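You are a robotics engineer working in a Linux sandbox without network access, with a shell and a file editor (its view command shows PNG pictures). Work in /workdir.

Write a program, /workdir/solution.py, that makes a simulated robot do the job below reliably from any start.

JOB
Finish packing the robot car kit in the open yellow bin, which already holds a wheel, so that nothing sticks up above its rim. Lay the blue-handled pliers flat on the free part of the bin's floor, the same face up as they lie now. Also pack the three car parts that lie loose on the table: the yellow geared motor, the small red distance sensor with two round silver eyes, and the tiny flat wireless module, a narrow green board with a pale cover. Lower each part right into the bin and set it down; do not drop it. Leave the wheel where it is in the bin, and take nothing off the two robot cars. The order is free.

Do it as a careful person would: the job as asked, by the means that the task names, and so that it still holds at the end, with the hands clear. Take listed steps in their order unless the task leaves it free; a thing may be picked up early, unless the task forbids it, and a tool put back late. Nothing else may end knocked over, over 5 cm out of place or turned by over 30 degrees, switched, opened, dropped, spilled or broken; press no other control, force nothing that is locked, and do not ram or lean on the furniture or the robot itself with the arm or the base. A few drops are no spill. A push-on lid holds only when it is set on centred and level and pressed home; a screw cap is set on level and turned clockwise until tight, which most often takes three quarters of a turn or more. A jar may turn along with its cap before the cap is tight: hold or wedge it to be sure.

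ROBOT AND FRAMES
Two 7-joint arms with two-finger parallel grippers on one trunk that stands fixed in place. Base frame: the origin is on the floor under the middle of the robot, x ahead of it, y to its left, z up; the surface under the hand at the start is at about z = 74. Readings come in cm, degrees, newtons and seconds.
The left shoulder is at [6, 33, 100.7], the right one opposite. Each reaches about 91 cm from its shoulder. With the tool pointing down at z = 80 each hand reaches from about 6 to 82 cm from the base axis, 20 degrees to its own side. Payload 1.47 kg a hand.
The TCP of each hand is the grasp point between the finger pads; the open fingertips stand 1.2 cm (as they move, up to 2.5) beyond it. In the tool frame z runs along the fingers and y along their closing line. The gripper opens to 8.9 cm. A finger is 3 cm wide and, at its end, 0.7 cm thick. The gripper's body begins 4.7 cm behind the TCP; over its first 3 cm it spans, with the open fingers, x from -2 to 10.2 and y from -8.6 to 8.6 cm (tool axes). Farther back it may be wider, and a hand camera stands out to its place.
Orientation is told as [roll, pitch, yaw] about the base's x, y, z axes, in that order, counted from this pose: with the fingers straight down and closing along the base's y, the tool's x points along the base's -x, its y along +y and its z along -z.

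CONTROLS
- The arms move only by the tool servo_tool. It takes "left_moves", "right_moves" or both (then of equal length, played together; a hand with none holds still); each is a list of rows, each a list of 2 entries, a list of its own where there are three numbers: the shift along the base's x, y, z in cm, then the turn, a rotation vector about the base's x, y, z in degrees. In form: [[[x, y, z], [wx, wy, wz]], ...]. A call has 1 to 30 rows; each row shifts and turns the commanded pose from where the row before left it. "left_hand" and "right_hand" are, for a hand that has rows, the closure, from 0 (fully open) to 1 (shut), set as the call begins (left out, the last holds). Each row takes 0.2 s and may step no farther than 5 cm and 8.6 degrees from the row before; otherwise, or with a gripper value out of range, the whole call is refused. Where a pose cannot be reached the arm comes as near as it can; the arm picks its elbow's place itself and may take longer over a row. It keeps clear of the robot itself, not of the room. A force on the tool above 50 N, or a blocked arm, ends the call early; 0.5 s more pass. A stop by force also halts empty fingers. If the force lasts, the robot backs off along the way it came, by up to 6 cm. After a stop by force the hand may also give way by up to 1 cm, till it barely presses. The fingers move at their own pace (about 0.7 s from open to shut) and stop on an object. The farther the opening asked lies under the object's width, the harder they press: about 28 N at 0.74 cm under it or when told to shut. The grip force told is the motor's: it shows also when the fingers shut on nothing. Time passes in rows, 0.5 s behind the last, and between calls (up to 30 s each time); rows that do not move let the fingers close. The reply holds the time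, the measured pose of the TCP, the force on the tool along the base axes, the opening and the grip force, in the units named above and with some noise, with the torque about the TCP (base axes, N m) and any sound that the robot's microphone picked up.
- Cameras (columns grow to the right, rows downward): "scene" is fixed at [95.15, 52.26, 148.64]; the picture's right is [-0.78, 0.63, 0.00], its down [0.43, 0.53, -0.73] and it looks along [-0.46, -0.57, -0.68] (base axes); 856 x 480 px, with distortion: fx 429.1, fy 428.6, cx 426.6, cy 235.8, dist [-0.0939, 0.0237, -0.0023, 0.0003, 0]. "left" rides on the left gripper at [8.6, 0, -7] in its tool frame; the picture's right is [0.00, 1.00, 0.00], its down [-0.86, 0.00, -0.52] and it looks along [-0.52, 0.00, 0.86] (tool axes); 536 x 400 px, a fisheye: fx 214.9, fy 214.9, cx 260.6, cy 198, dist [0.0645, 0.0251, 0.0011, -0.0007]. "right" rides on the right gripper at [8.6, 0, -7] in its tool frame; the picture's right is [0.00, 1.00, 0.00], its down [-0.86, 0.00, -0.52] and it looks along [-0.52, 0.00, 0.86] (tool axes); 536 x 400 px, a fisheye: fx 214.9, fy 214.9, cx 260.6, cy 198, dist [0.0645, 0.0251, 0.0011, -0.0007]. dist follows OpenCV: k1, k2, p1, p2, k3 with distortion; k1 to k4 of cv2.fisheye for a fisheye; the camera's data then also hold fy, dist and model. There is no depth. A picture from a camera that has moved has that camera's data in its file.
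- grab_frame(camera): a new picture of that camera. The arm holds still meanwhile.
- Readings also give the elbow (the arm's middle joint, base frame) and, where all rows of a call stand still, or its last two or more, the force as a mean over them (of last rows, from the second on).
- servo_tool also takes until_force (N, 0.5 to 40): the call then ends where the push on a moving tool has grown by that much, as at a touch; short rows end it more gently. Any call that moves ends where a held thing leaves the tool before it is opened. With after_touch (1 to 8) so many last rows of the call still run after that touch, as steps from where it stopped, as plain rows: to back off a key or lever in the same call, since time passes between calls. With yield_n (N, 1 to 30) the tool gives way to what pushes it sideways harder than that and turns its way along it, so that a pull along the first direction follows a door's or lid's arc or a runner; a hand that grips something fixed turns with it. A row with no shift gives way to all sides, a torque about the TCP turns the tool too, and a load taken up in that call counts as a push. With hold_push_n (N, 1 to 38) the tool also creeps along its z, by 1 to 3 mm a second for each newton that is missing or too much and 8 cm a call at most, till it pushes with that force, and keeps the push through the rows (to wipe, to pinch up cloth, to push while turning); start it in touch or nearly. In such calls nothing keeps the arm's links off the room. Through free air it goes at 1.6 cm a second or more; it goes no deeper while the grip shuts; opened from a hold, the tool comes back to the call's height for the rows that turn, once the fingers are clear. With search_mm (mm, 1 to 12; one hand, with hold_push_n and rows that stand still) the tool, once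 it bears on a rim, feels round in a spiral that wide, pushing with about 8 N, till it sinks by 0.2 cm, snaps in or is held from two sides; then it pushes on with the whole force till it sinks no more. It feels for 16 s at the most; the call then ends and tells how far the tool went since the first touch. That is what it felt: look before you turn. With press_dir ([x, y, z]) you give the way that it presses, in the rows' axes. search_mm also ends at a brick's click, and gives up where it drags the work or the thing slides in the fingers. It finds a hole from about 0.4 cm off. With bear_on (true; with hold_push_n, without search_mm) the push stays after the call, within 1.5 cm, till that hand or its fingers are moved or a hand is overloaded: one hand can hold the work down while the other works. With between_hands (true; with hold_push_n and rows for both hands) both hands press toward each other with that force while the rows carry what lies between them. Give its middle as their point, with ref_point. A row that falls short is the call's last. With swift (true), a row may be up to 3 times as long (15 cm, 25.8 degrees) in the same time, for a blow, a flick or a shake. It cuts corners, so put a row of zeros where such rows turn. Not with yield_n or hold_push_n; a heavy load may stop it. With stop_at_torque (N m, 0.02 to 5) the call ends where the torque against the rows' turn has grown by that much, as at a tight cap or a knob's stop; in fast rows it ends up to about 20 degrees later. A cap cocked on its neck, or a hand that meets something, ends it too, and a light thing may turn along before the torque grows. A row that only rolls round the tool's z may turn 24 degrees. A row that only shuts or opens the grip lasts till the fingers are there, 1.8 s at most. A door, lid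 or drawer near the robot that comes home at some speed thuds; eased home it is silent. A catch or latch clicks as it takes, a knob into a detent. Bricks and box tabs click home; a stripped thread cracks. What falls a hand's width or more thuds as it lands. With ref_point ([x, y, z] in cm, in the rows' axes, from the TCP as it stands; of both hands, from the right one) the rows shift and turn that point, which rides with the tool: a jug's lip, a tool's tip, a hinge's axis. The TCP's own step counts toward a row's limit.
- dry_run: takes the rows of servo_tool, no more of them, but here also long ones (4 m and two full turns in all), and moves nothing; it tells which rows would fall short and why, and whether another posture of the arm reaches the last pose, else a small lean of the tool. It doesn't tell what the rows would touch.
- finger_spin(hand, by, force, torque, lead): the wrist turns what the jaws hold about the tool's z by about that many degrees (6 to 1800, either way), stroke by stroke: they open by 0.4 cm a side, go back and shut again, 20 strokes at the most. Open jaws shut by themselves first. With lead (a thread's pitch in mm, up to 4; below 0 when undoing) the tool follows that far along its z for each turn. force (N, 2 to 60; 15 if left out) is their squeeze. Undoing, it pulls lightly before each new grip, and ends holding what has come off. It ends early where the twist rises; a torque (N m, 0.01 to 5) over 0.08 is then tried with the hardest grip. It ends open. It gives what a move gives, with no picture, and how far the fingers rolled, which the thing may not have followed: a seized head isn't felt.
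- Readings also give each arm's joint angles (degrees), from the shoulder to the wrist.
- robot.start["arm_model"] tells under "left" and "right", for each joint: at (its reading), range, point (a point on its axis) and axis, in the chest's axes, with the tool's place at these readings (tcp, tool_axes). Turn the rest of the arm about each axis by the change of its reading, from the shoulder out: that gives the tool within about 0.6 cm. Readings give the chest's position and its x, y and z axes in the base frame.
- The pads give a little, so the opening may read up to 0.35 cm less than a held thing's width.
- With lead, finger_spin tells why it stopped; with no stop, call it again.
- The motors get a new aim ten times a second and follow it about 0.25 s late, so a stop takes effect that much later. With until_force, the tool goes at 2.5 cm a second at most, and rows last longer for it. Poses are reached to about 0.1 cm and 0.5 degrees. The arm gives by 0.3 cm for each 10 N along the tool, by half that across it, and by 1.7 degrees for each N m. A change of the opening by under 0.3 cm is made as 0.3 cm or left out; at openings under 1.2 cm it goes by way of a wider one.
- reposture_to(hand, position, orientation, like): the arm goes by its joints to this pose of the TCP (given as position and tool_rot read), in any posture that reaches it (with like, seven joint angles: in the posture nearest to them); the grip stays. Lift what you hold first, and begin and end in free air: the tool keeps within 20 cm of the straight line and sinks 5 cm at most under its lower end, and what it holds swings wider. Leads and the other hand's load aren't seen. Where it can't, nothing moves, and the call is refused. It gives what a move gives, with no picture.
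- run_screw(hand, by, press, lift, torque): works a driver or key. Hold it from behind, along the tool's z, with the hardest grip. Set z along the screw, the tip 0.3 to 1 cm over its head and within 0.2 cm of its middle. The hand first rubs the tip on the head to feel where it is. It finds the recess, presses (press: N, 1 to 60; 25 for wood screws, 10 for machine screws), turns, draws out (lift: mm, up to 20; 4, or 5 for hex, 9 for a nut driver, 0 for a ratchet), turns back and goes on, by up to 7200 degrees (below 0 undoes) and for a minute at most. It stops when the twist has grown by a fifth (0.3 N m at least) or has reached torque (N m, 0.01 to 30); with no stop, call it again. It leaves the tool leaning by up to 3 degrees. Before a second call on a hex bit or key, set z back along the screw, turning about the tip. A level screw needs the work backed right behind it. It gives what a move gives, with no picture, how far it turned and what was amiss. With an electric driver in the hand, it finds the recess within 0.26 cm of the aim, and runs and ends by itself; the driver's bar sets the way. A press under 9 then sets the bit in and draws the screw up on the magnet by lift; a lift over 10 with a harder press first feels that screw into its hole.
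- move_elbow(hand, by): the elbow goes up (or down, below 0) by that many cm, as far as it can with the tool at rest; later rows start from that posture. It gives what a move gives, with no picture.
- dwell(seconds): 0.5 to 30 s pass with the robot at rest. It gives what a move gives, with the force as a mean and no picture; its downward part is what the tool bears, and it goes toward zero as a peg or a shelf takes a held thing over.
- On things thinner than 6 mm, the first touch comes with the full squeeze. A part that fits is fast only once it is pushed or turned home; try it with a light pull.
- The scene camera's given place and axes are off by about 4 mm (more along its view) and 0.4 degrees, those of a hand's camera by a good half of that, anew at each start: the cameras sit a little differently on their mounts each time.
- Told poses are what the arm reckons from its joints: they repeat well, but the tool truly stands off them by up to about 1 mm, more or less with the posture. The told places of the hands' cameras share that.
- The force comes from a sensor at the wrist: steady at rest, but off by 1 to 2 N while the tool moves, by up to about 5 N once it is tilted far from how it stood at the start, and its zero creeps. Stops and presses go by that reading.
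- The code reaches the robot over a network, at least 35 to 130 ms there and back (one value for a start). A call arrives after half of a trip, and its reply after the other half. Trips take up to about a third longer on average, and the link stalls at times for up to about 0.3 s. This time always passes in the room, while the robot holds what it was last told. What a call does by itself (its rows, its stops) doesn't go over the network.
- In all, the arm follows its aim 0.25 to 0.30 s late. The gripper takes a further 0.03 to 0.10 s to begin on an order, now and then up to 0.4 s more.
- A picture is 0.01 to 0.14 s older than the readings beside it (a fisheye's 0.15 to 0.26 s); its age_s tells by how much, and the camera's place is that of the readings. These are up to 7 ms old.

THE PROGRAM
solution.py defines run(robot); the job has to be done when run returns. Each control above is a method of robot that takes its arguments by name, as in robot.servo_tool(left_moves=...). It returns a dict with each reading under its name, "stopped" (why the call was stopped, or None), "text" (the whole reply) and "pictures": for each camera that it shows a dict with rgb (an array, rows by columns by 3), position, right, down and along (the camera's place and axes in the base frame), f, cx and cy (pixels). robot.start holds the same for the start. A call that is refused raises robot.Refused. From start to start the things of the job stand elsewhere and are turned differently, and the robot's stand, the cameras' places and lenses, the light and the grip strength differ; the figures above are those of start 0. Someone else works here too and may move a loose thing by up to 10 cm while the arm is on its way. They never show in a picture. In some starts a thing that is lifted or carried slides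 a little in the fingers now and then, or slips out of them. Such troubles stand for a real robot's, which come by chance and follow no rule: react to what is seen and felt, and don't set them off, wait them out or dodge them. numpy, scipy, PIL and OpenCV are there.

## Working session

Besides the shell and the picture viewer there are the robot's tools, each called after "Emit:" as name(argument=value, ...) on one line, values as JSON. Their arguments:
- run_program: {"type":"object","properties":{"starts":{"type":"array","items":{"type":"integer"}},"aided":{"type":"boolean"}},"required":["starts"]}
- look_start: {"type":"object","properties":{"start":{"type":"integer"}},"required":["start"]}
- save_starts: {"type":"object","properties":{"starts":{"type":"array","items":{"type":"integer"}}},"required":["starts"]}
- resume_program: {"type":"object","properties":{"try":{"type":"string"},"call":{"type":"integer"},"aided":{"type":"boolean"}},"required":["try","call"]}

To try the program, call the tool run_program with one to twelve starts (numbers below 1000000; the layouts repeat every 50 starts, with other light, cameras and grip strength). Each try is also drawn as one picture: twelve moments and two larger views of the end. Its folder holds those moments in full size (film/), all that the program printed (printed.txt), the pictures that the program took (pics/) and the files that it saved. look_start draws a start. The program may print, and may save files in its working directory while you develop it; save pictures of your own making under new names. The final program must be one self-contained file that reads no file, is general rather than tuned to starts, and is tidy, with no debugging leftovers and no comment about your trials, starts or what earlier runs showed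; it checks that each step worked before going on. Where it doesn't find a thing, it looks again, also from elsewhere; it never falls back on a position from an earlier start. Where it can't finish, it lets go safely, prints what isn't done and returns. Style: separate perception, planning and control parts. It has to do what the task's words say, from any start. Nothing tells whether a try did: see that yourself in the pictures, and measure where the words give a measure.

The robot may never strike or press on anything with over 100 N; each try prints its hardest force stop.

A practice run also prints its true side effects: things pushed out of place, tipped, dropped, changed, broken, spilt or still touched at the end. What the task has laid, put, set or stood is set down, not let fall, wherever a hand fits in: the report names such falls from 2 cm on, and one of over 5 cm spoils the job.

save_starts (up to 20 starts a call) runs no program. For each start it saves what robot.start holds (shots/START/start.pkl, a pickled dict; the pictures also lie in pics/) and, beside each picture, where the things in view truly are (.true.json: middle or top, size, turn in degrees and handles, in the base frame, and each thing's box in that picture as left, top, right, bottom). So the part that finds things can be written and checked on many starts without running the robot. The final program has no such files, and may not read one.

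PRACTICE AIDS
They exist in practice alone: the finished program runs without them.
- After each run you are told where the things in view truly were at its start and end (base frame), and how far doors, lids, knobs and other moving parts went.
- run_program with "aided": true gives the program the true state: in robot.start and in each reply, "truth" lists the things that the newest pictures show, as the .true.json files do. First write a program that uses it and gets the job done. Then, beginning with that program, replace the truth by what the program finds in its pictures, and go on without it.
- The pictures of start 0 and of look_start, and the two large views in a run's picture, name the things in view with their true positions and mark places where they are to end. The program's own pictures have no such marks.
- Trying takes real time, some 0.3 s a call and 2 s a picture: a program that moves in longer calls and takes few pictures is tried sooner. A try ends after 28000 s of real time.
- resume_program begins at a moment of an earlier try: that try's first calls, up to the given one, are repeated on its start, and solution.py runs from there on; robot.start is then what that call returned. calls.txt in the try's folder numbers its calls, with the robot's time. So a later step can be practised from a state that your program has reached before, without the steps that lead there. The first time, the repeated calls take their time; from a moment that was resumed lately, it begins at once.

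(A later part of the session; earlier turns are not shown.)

```bash
cd /workdir && ls && wc -l src/*.py && cat dev/l.sh
```

```text
bak
build.sh
dev
pics
runs
shots
solution.py
src
start0
truth.py
try.sh
    16 src/a_head.py
   192 src/b_geometry.py
   128 src/bb_things.py
   147 src/c_view.py
   218 src/d_match.py
    94 src/e_bin.py
   145 src/f_space.py
   538 src/g_plan.py
   589 src/h_control.py
  2067 total
#!/bin/bash
/workdir/dev/lg.sh $1 | grep -v "^  \(gear\|dist\) . w[0-9.]* s[-0-9]* t[-0-9]* l[-0-9]* st[0-9.]*$" | cut -c1-330
```

```bash
cd /workdir && cat src/h_control.py
```

```text
# ======================================================================================================
# Control
# ======================================================================================================

class Setback(Exception):
    """A step did not work out and has to be tried afresh."""


class DeadEnd(Setback):
    """A setback that trying again will not mend."""


class Link:
    """The robot and its newest readings."""

    def __init__(self, robot):
        self.robot = robot
        self.readings = robot.start

    def call(self, control, **arguments):
        try:
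            self.readings = getattr(self.robot, control)(**arguments)
        except self.robot.Refused as refusal:
            raise Setback(f"{control} was refused: {refusal}") from refusal
        return self.readings["stopped"]


class Arm:
    """One arm with its gripper, its camera and what it holds."""
    STILL = [[0.0, 0.0, 0.0], [0.0, 0.0, 0.0]]

    def __init__(self, link, name):
        self.link, self.name = link, name
        self.kinematics = Kinematics(link.robot.start, name)
        self.first_picture = (link.robot.start["pictures"][name], self.pose, self.opening)
        self.camera = Camera(*self.first_picture[:2])
        self.side = np.sign(self.kinematics.shoulder[1])
        self.load = None

    def reading(self, key):
        return np.array(self.link.readings[f"{self.name}_{key}"], float)

    @property
    def pose(self):
        return Pose(self.reading("position"), tool_axes(*self.reading("tool_rot")[::-1]))

    @property
    def joints(self):
        return np.radians(self.reading("joint angles"))

    @property
    def opening(self):
        return float(np.clip(self.reading("grip_width"), 0.0, FULL_OPENING))

    @property
    def points(self):
        return self.load.points if self.load else hand_points(round(self.opening, 1))

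    def call(self, control, **arguments):
        """Use a control and make sure that the load is still there afterwards."""
        stopped = self.link.call(control, **arguments)
        if self.load and stopped:
            self.link.call("dwell", seconds=0.8)
        if self.load and self.opening < 0.25:
            self.load = None
            raise Setback("it slipped out of the fingers")
        return stopped

    def servo(self, rows, **options):
        for first in range(0, len(rows), 30):
            stopped = self.call("servo_tool", **{f"{self.name}_moves": rows[first:first + 30]}, **options)
            if stopped:
                return stopped
        return None

    def follow(self, poses, **options):
        """Go through closely spaced poses; tells why the move was cut short, if it was."""
        rows = [[(b.position - a.position).tolist(), Rotation.from_matrix(b.axes @ a.axes.T).as_rotvec(degrees=True).tolist()]
                for a, b in zip([self.pose] + poses, poses)]
        return self.servo(rows, **options)

    def travel(self, poses, **options):
        """Go through closely spaced poses and check that the tool got to the last."""
        stopped = self.follow(poses, **options)
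        if not stopped and not alike(self.pose, poses[-1], 0.25, 1.2) and alike(self.pose, poses[-1], 3.0, 15.0):
            stopped = self.follow(blend(self.pose, poses[-1], 1.0), **options)
        if stopped or not alike(self.pose, poses[-1], 0.5, 2.5):
            raise Setback(stopped or "the tool did not get to its pose")

    def move(self, pose, spacing=3.5, **options):
        self.travel(blend(self.pose, pose, spacing), **options)

    def swing(self, pose):
        """Go to a pose high above the table by the joints, ending with the elbow up."""
        joints = self.kinematics.solve(pose)
        if joints is None:
            raise Setback("a pose is out of reach")
        stopped = self.call("reposture_to", hand=self.name, position=pose.position.tolist(),
                            orientation=tool_angles(pose.axes)[::-1].tolist(), like=np.degrees(joints).tolist())
        if stopped:
            raise Setback(stopped)

    def set_opening(self, opening):
        self.servo([self.STILL] * 2, **{f"{self.name}_hand": float(np.clip(1 - opening / FULL_OPENING, 0, 1))})

    def release(self, play):
        """Open the fingers by a little and return where that leaves the thing."""
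        sighting, self.load = self.load.sighting(self.pose), None
        self.set_opening(self.opening + play)
        return sighting

    def feel_down(self, depth, force):
        """Creep down until something is touched; tells whether it was."""
        return self.servo([[[0.0, 0.0, -0.08], [0.0, 0.0, 0.0]]] * int(np.ceil(depth / 0.08)), until_force=force) is not None

    def picture(self):
        self.call("dwell", seconds=0.5)
        return self.link.robot.grab_frame(camera=self.name)["pictures"][self.name], self.pose, self.opening

    def look(self):
        return View(self.camera, *self.picture())

    def parking(self):
        return Pose(np.array([28.0, 45.0 * self.side, SAFE_Z + 10]), tool_axes(120 * self.side))


class Team:
    """Both arms. One at a time works over the table while the other waits at the side."""

    def __init__(self, robot):
        link = Link(robot)
        self.arms = {name: Arm(link, name) for name in ("left", "right")}
        self.active = None
        self.scene = None

    def rise(self, arm):
        """Take the hand up to where it can swing freely."""
        if lowest(arm.pose, arm.points) < SAFE_Z - 0.6:
            top = self.scene and way_up(arm.kinematics, self.scene.obstacle_field(), arm.pose, arm.points, SAFE_Z)
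            arm.move(top or at_height(arm.pose, arm.points, SAFE_Z))

    def park(self, arm):
        if not alike(arm.pose, arm.parking(), 2.0):
            self.rise(arm)
            arm.swing(arm.parking())

    def withdraw(self):
        for arm in self.arms.values():
            try:
                self.park(arm)
            except Setback as setback:
                print(f"The {arm.name} hand did not get clear: {setback}")

    def bring(self, arm, pose, opening):
        """Bring an empty hand to a pose high above the table."""
        for other in self.arms.values():
            if other is not arm:
                self.park(other)
        self.active = arm
        self.rise(arm)
        if abs(arm.opening - opening) > 0.3:
            arm.set_opening(opening)
        arm.swing(pose)

    def picture_from(self, arm, place, tilts):
        """A picture with the camera high above the table, or None where the arm cannot get there."""
        pose = viewpoint(arm.kinematics, arm.camera.mount, np.r_[place[:2], TABLE_Z], tilts)
        if pose is None:
            return None
        try:
            self.bring(arm, pose, FULL_OPENING)
        except Setback:
            return None
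        return arm.picture()

    def low_picture_from(self, arm, place):
        """A slanting picture from low over the table, or None where there is no room for that."""
        poses = low_viewpoint(arm.kinematics, arm.camera.mount, self.scene.obstacle_field(), np.r_[place[:2], TABLE_Z])
        if poses is None:
            return None
        try:
            self.bring(arm, poses[0], NARROW_OPENING)
            arm.move(poses[1])
        except Setback:
            return None
        return arm.picture()

    def nearest_arm(self, place):
        return min(self.arms.values(), key=lambda arm: np.linalg.norm(place - arm.kinematics.shoulder) - 8 * (arm is self.active))


class Scout:
    """Takes the pictures and keeps the scene up to date."""
    SEEN = 0.48
    SEEN_IN_BIN = 0.42

    def __init__(self, team):
        self.team = team
        self.matchers = {kind: Matcher(kind) for kind in KINDS}
        self.bin_matchers = {kind: BinMatcher(kind) for kind in KINDS}
        self.scene = None

    def sweep(self, arm, shift=0.0):
        """Pictures of this arm's half of the table."""
        for x, y in ((42, 37), (63, 37), (84, 37), (84, 12), (63, 12), (42, 12)):
            picture = self.team.picture_from(arm, [x, (y + shift) * arm.side], (15, 0, 31) if x < 50 else (31, 40))
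            if picture is not None:
                yield picture

    def first_views(self, arm):
        """Views of this arm's half of the table, whose pictures also serve to calibrate its camera."""
        pictures = [arm.first_picture, *self.sweep(arm)]
        arm.camera.calibrate([picture for picture, _, _ in pictures])
        return [View(arm.camera, *picture) for picture in pictures]

    def survey(self):
        """Find the bin and the things, and map the free room."""
        arms = self.team.arms.values()
        views = [view for arm in arms for view in self.first_views(arm)]
        bin_pose = find_bin(views)
        for shift in (-8.0, 8.0):
            if bin_pose is None:
                views = [view for arm in arms for view in self.look_over(arm, shift)]
                bin_pose = find_bin(views)
        if bin_pose is None:
            raise DeadEnd("the bin is not to be seen")
        self.scene = self.team.scene = Scene(bin_pose, find_wheel(views, bin_pose))
        for kind in KINDS:
            self.note(self.sightings(kind, views), kind.sure)
        for view in views:
            self.map(view)

    def sightings(self, kind, views, expected=None, in_shade=False):
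        """Where on the table the views may show a thing, best first; in the bin, if it is expected there."""
        in_bin = expected and self.scene.in_bin(expected.position)
        matcher = (self.bin_matchers if in_bin else self.matchers)[kind]

        def allowed(place):
            if in_bin:
                return self.scene.on_bin_floor(place)
            return not self.scene.in_bin(place) and (not expected or np.linalg.norm(place - expected.position) < 16)

        if expected:
            x, y, yaw = *expected.position[:2], bearing(expected.axes[:, 0])
            return matcher.search(views, allowed, [kind.resting(x, y, yaw, roll, matcher.LEVEL) for roll in kind.rolls])
        return matcher.search(views, allowed, ShadeMatcher().hints(views, allowed) if in_shade and kind is MODULE else [])

    def note(self, sightings, least):
        """Enter the best of the sightings in the scene if it scores high enough; tells whether it did."""
        if not sightings or sightings[0].score < least:
            return False
        self.scene.loose[sightings[0].kind] = sightings[0]
        return True

    def recognise(self, kind, views, expected):
        """Enter a thing if the views show it about where it is expected or, beyond doubt, a little way off."""
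        def near(sighting):
            return alike(sighting.pose, expected, 3.0, 181.0)

        found = [sighting for sighting in self.sightings(kind, views, expected) if near(sighting) or sighting.score >= kind.sure]
        found.sort(key=lambda sighting: -sighting.score - 0.1 * near(sighting) - 0.06 * alike(sighting.pose, expected))
        return self.note(found, self.SEEN)

    def map(self, view):
        in_sight = [sighting for kind, sighting in self.scene.loose.items() if self.matchers[kind].scores(view, [sighting.pose])[0][0] > 0.4]
        self.scene.clutter.carve(view, in_sight, self.scene.bin_pose)

    def look_over(self, arm, shift=0.0):
        return (View(arm.camera, *picture) for picture in self.sweep(arm, shift))

    def look_into_bin(self):
        """Views from above the bin, one at a time."""
        for offset in ((0, -4), (0, 4), (0, -11), (6, -2)):
            picture = self.team.picture_from(self.team.active, self.scene.bin_pose.apply([*offset, 0]), (31, 15, 0))
            if picture is not None:
                yield View(self.team.active.camera, *picture)

    def look_around(self, place):
        """Views from above and about a place, one at a time."""
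        arm = self.team.nearest_arm(place)
        axes = turn(bearing(place - arm.kinematics.shoulder))
        for offset in ((0, 0), (6, 9), (6, -9), (-10, 8), (-10, -8), (12, 0)):
            picture = self.team.picture_from(arm, place + axes @ [*offset, 0], (31, 45, 15, 0))
            if picture is not None:
                view = View(arm.camera, *picture)
                self.map(view)
                yield view

    def look_low(self, places):
        """Views from low over those of the places where there is room, one at a time."""
        for place in places:
            arm = self.team.nearest_arm(place)
            picture = self.team.low_picture_from(arm, place)
            if picture is not None:
                view = View(arm.camera, *picture)
                self.map(view)
                yield view

    def look_closely(self, place):
        """Low views of a place from the sides that face the robot."""
        axes = turn(bearing(place - self.team.nearest_arm(place).kinematics.shoulder))
        return self.look_low(place + axes @ [*offset, 0] for offset in ((-15, 0), (-11, 8), (-11, -8), (-9, 0), (-5, 5), (-5, -5)))

    def look_under(self):
        """Low views of the edges of the tall clutter, which may hide something."""
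        places = lattice(steps(40, -40, 10), steps(50, 80, 10), [TABLE_Z])[:, [1, 0, 2]]
        return self.look_low(places[self.scene.clutter.distances(self.scene.bin_pose)(places + [14, 0, 8]) < 1.0])

    def locate(self, kind):
        """Look for a thing until sure of it: where it was last, all over the table, under the clutter's edges,
        and at last closely at each of the likeliest places."""
        last = self.scene.loose.get(kind)
        if last and last.score:
            return
        views = list(itertools.islice(self.look_around(last.pose.position), 3)) if last else []
        if views and self.recognise(kind, views, last.pose):
            return
        for arm in sorted(self.team.arms.values(), key=lambda arm: arm is not self.team.active):
            views += self.look_over(arm)
            if self.note(self.sightings(kind, views), kind.sure):
                return
        views += self.look_under()
        likely = []
        for sighting in self.sightings(kind, views, in_shade=True):
            if self.note([sighting], kind.sure):
                return
            if len(likely) < 3 and all(np.linalg.norm(sighting.pose.position - place) > 5 for place in likely):
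                likely.append(sighting.pose.position)
        for place in likely:
            views += itertools.islice(self.look_closely(place), 4)
        if not self.note(self.sightings(kind, views, in_shade=True), self.SEEN):
            raise DeadEnd("it is not to be seen")

    def measure_load(self, arm):
        """Correct the place of the held thing in the fingers from a picture."""
        found = self.matchers[arm.load.kind].refine([arm.look()], arm.load.sighting(arm.pose).pose)
        if found.score > self.SEEN:
            arm.load = replace(arm.load, held=arm.pose.inverse() @ found.pose)

    def measure_bin(self, view, carried):
        """Measure the bin afresh from a view just above it."""
        pose = refit_bin(view, self.scene.bin_pose, carried)
        if pose is None:
            raise Setback("the bin is not where it was")
        self.scene.bin_pose = pose

    def see_in_bin(self, kind, views):
        """Enter where in the bin the views show a thing; tells whether they do."""
        scene = self.scene
        found = self.sightings(kind, views, scene.bin_pose @ scene.packed[kind] if kind in scene.packed else scene.bin_pose)
        if not found or found[0].score < self.SEEN_IN_BIN:
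            return False
        scene.packed[kind] = scene.bin_pose.inverse() @ found[0].pose
        return True

    def confirm(self, kind):
        """Look into the bin for a thing that has left the hand, and note what has to be taken up again."""
        scene, views = self.scene, []
        scene.loose.pop(kind, None)
        for view in self.look_into_bin():
            views.append(view)
            if self.see_in_bin(kind, views):
                for other in [other for other in scene.packed if other is not kind]:
                    self.see_in_bin(other, views)
                if kind is PLIERS and not scene.lies_clear(kind):
                    scene.loose[kind] = Sighting(kind, scene.bin_pose @ scene.packed[kind], 1.0)
                return
        if kind in scene.packed:
            if self.note(self.sightings(kind, list(self.look_over(self.team.active))), kind.sure):
                del scene.packed[kind]
            else:
                print(f"{kind.name}: it was set down in the bin, but is not to be seen there")


class Packer:
    """Handles one thing at a time: picks it up, carries it and sets it down."""
    TRIES = 6

    def __init__(self, team, scout):
        self.team, self.scout, self.scene = team, scout, scout.scene
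        self.shunned = {kind: [] for kind in KINDS}

    @property
    def chains(self):
        return {name: arm.kinematics for name, arm in self.team.arms.items()}

    def plan(self, kind):
        """Plan a pick, looking at the thing's surroundings from more sides while they seem tight; None if they are."""
        self.scout.locate(kind)
        place = self.scene.loose[kind].pose.position
        from_above, from_low = self.scout.look_around(place), self.scout.look_closely(place)
        for views, bearable in ((from_above, 1.2), (from_above, 1.2), (from_low, 4.0), (from_low, 4.0), ((), np.inf)):
            plan = plan_pick(self.scene, self.scene.loose[kind], self.chains, self.team.active.name, self.shunned[kind])
            if plan is not None and plan.strain + (plan.target is None) * REGRASP_COST <= bearable:
                return plan
            list(itertools.islice(views, 3))
        return None

    def close_in(self, arm, plan):
        """Bring the hand to the stand-off and return the thing's pose as seen from there."""
        grasp, kind = plan.grasp, plan.grasp.kind
        expected = self.scene.loose[kind].pose
        self.team.bring(arm, plan.entry, grasp.opening)
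        arm.move(grasp.approach(expected)[0])
        view = arm.look()
        self.scene.guess(kind, expected)
        if not self.scout.recognise(kind, [view], expected) or not alike(self.scene.loose[kind].pose, expected, 1.5, 15.0):
            raise Setback("it does not lie as it did")
        self.scout.map(view)
        thing = self.scene.loose[kind].pose
        if grasp_room(grasp, thing, self.scene.obstacle_field(kind)) < 0.1:
            raise Setback("the hand has no room there")
        return thing

    def pinch(self, arm, grasp, thing):
        """Go down until the fingertips touch the surface, then close on the thing and lift it a little."""
        approach, tool = grasp.approach(thing), grasp.tool_pose(thing)
        try:
            arm.move(approach[0])
            arm.move(approach[-1], 0.5, until_force=5.0)
            touched = arm.feel_down(LAST_DESCENT + 1.0, 2.5)
            if not touched or arm.pose.position[2] > tool.position[2] + 0.3:
                raise Setback("the fingertips did not meet the surface where it should be")
            growth = (tip_reach(grasp.site.width) - tip_reach(grasp.opening)) * -tool.axes[2, 2]
            arm.servo([[[0.0, 0.0, 0.1 + max(growth, 0.0)], [0.0, 0.0, 0.0]]])
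            arm.set_opening(0.0)
            if abs(arm.opening - grasp.site.width) > 0.55:
                raise Setback(f"the fingers closed to {arm.opening:.1f} cm")
        except Setback:
            self.scene.guess(grasp.kind, thing)
            arm.set_opening(max(grasp.opening, arm.opening + RELEASE_PLAY))
            arm.travel(through([arm.pose, arm.pose.shifted(UP * LAST_DESCENT), approach[0]], 1.0))
            raise
        load = grasp.load(thing)
        held = arm.pose.inverse() @ tool @ load.held
        arm.load = replace(load, held=held.shifted([0, -held.apply(grasp.site.point)[1], 0]), width=arm.opening)
        del self.scene.loose[grasp.kind]
        self.scene.packed.pop(grasp.kind, None)
        raised = arm.pose.shifted(UP * 0.4)
        arm.travel(through([arm.pose, raised, lift_off(self.scene.obstacle_field(), arm.load, raised)], 1.0))

    def carry(self, arm, goal):
        poses = plan_carry(self.scene, arm.kinematics, arm.load, arm.pose, arm.joints, goal)
        if poses is not None:
            arm.travel(poses)
            return
        top = way_up(arm.kinematics, self.scene.obstacle_field(), goal, arm.points, SAFE_Z)
        if top is None:
            raise Setback("there is no clear way to carry it")
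        self.team.rise(arm)
        arm.swing(top)
        arm.travel(through([arm.pose, arm.load.cradled(top), top, goal]) if arm.load.site.free_side else blend(arm.pose, goal, 3.0))

    def lower(self, arm, pose, depth):
        """Lower the load until it bears on something. If that is not near the pose, take it up again."""
        start = arm.pose
        touched = (arm.follow(blend(start, pose.shifted(UP * 1.2), 0.5), until_force=5.0)
                   or arm.feel_down(1.2 + depth, 3.0))
        if touched and arm.pose.position[2] < pose.position[2] + 1.3:
            return True
        arm.move(start, 2.0)
        return False

    def stow(self, arm, plan):
        """Carry the load into the bin, set it down and take the hand out."""
        self.carry(arm, over_bin(self.scene.bin_pose @ plan.target, arm.points))
        shunned = []
        for _ in range(3):
            self.scout.measure_bin(arm.look(), arm.load.sighting(arm.pose))
            target = plan_set_down(self.scene, arm.kinematics, arm.load, arm.pose, plan.level, shunned)
            if target is None:
                break
            pose = self.scene.bin_pose @ target
            if not alike(arm.pose, over_bin(pose, arm.points), 3.0, 20.0):
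                self.carry(arm, over_bin(pose, arm.points))
            arm.move(over_bin(pose, arm.points))
            if self.lower(arm, pose, plan.level + 0.8):
                sighting = arm.release(RELEASE_PLAY)
                self.scene.packed[sighting.kind] = self.scene.bin_pose.inverse() @ sighting.pose
                arm.move(over_bin(arm.pose, arm.points), 1.0)
                return
            shunned.append(target)
        raise Setback("it could not be set down in the bin")

    def put_on_table(self, arm, tool):
        """Set the load down at an open place near the given tool pose, where it can be taken anew."""
        pose = open_place(self.scene, arm.kinematics, arm.load, tool)
        if pose is None:
            raise Setback("there is no open place for it")
        self.carry(arm, pose.shifted(UP * 4.0))
        if not self.lower(arm, pose, 1.2):
            raise Setback("it did not come to rest on the table")
        sighting = arm.release(2.0)
        self.scene.guess(sighting.kind, sighting.pose)
        arm.move(arm.pose.shifted(UP * 0.5 - arm.pose.axes[:, 2] * STAND_OFF), 2.0)

    def let_go(self, arm, tool):
        """Get rid of the load without letting it fall: on the open table, else on whatever is below."""
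        try:
            self.put_on_table(arm, tool)
        except Setback:
            if arm.load:
                start = arm.pose
                arm.follow(blend(start, at_height(start, arm.points, TABLE_Z - 1.0), 0.3), until_force=3.0)
                arm.release(RELEASE_PLAY)
                arm.move(start, 2.0)

    def rake(self, arm, stroke):
        """Make a stroke with the held pliers. They give a little in the fingers as their jaws come to rest on the table."""
        self.carry(arm, stroke.tool_poses(arm.load)[0].shifted(UP * 2.5))
        self.scout.measure_load(arm)
        tools = stroke.tool_poses(arm.load)
        arm.move(tools[0].shifted(UP * 1.5))
        arm.follow(blend(arm.pose, tools[0].shifted(-0.6 * UP), 0.15), until_force=4.0)
        lift = UP * (arm.pose.position[2] + 0.12 - tools[0].position[2])
        self.scene.guess(stroke.thing.kind, stroke.track[-1])
        arm.travel(through([arm.pose] + [tool.shifted(lift) for tool in tools], 0.4), until_force=6.0)
        arm.move(arm.pose.shifted(UP * 2.0))

    def handle(self, plan, use):
        """Pick a thing up and use it. If it is still in the fingers afterwards, it goes back on the table."""
        arm, kind = self.team.arms[plan.hand], plan.grasp.kind
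        before = self.scene.loose[kind]
        try:
            self.pinch(arm, plan.grasp, self.close_in(arm, plan))
            use(arm)
        except Setback as setback:
            print(f"{kind.name}: {setback}")
            if alike(self.scene.loose.get(kind, before).pose, before.pose, 1.5, 15.0):
                self.shunned[kind].append(plan.grasp)
        if arm.load:
            self.let_go(arm, plan.grasp.tool_pose(before.pose))
        if kind in self.scene.packed or kind not in self.scene.loose:
            self.scout.confirm(kind)

    def make_room(self, kind):
        """A plan to pick a thing up. While the hand has no room at it, it is raked out with the pliers."""
        for _ in range(self.TRIES):
            plan = self.plan(kind)
            if plan is not None:
                return plan
            if kind is PLIERS or PLIERS in self.scene.packed:
                break
            self.scout.locate(PLIERS)
            pick, stroke = plan_rake(self.scene, self.scene.loose[kind], self.chains, self.shunned[PLIERS])
            if pick is None:
                break
            self.handle(pick, functools.partial(self.rake, stroke=stroke))
        raise DeadEnd("there is no room for the hand at it")

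    def pack(self, kind):
        """One go at a thing, which ends in the bin or at a better place on the table; tells whether it is packed."""
        if not self.scene.done(kind):
            plan = self.make_room(kind)
            self.handle(plan, lambda arm: plan.target and self.stow(arm, plan))
        return self.scene.done(kind)

    def persist(self, step, kind):
        """Repeat a step until it tells that it is done."""
        for _ in range(self.TRIES):
            try:
                if step(kind):
                    return
            except Setback as setback:
                print(f"{kind.name}: {setback}")
                if isinstance(setback, DeadEnd):
                    return

    def pack_all(self):
        """The pliers may be needed as a rake, so the parts that go in after them are checked for room first."""
        for kind in KINDS[KINDS.index(PLIERS) + 1:]:
            self.persist(self.make_room, kind)
        for kind in KINDS:
            self.persist(self.pack, kind)


def run(robot):
    team = Team(robot)
    scout = Scout(team)
    try:
        scout.survey()
        Packer(team, scout).pack_all()
    except Setback as setback:
        print(f"Stopped: {setback}")
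    team.withdraw()
    left = [kind.name for kind in KINDS if not (scout.scene and scout.scene.done(kind))]
    print("Not done: " + ", ".join(left) if left else "Everything is packed.")
```

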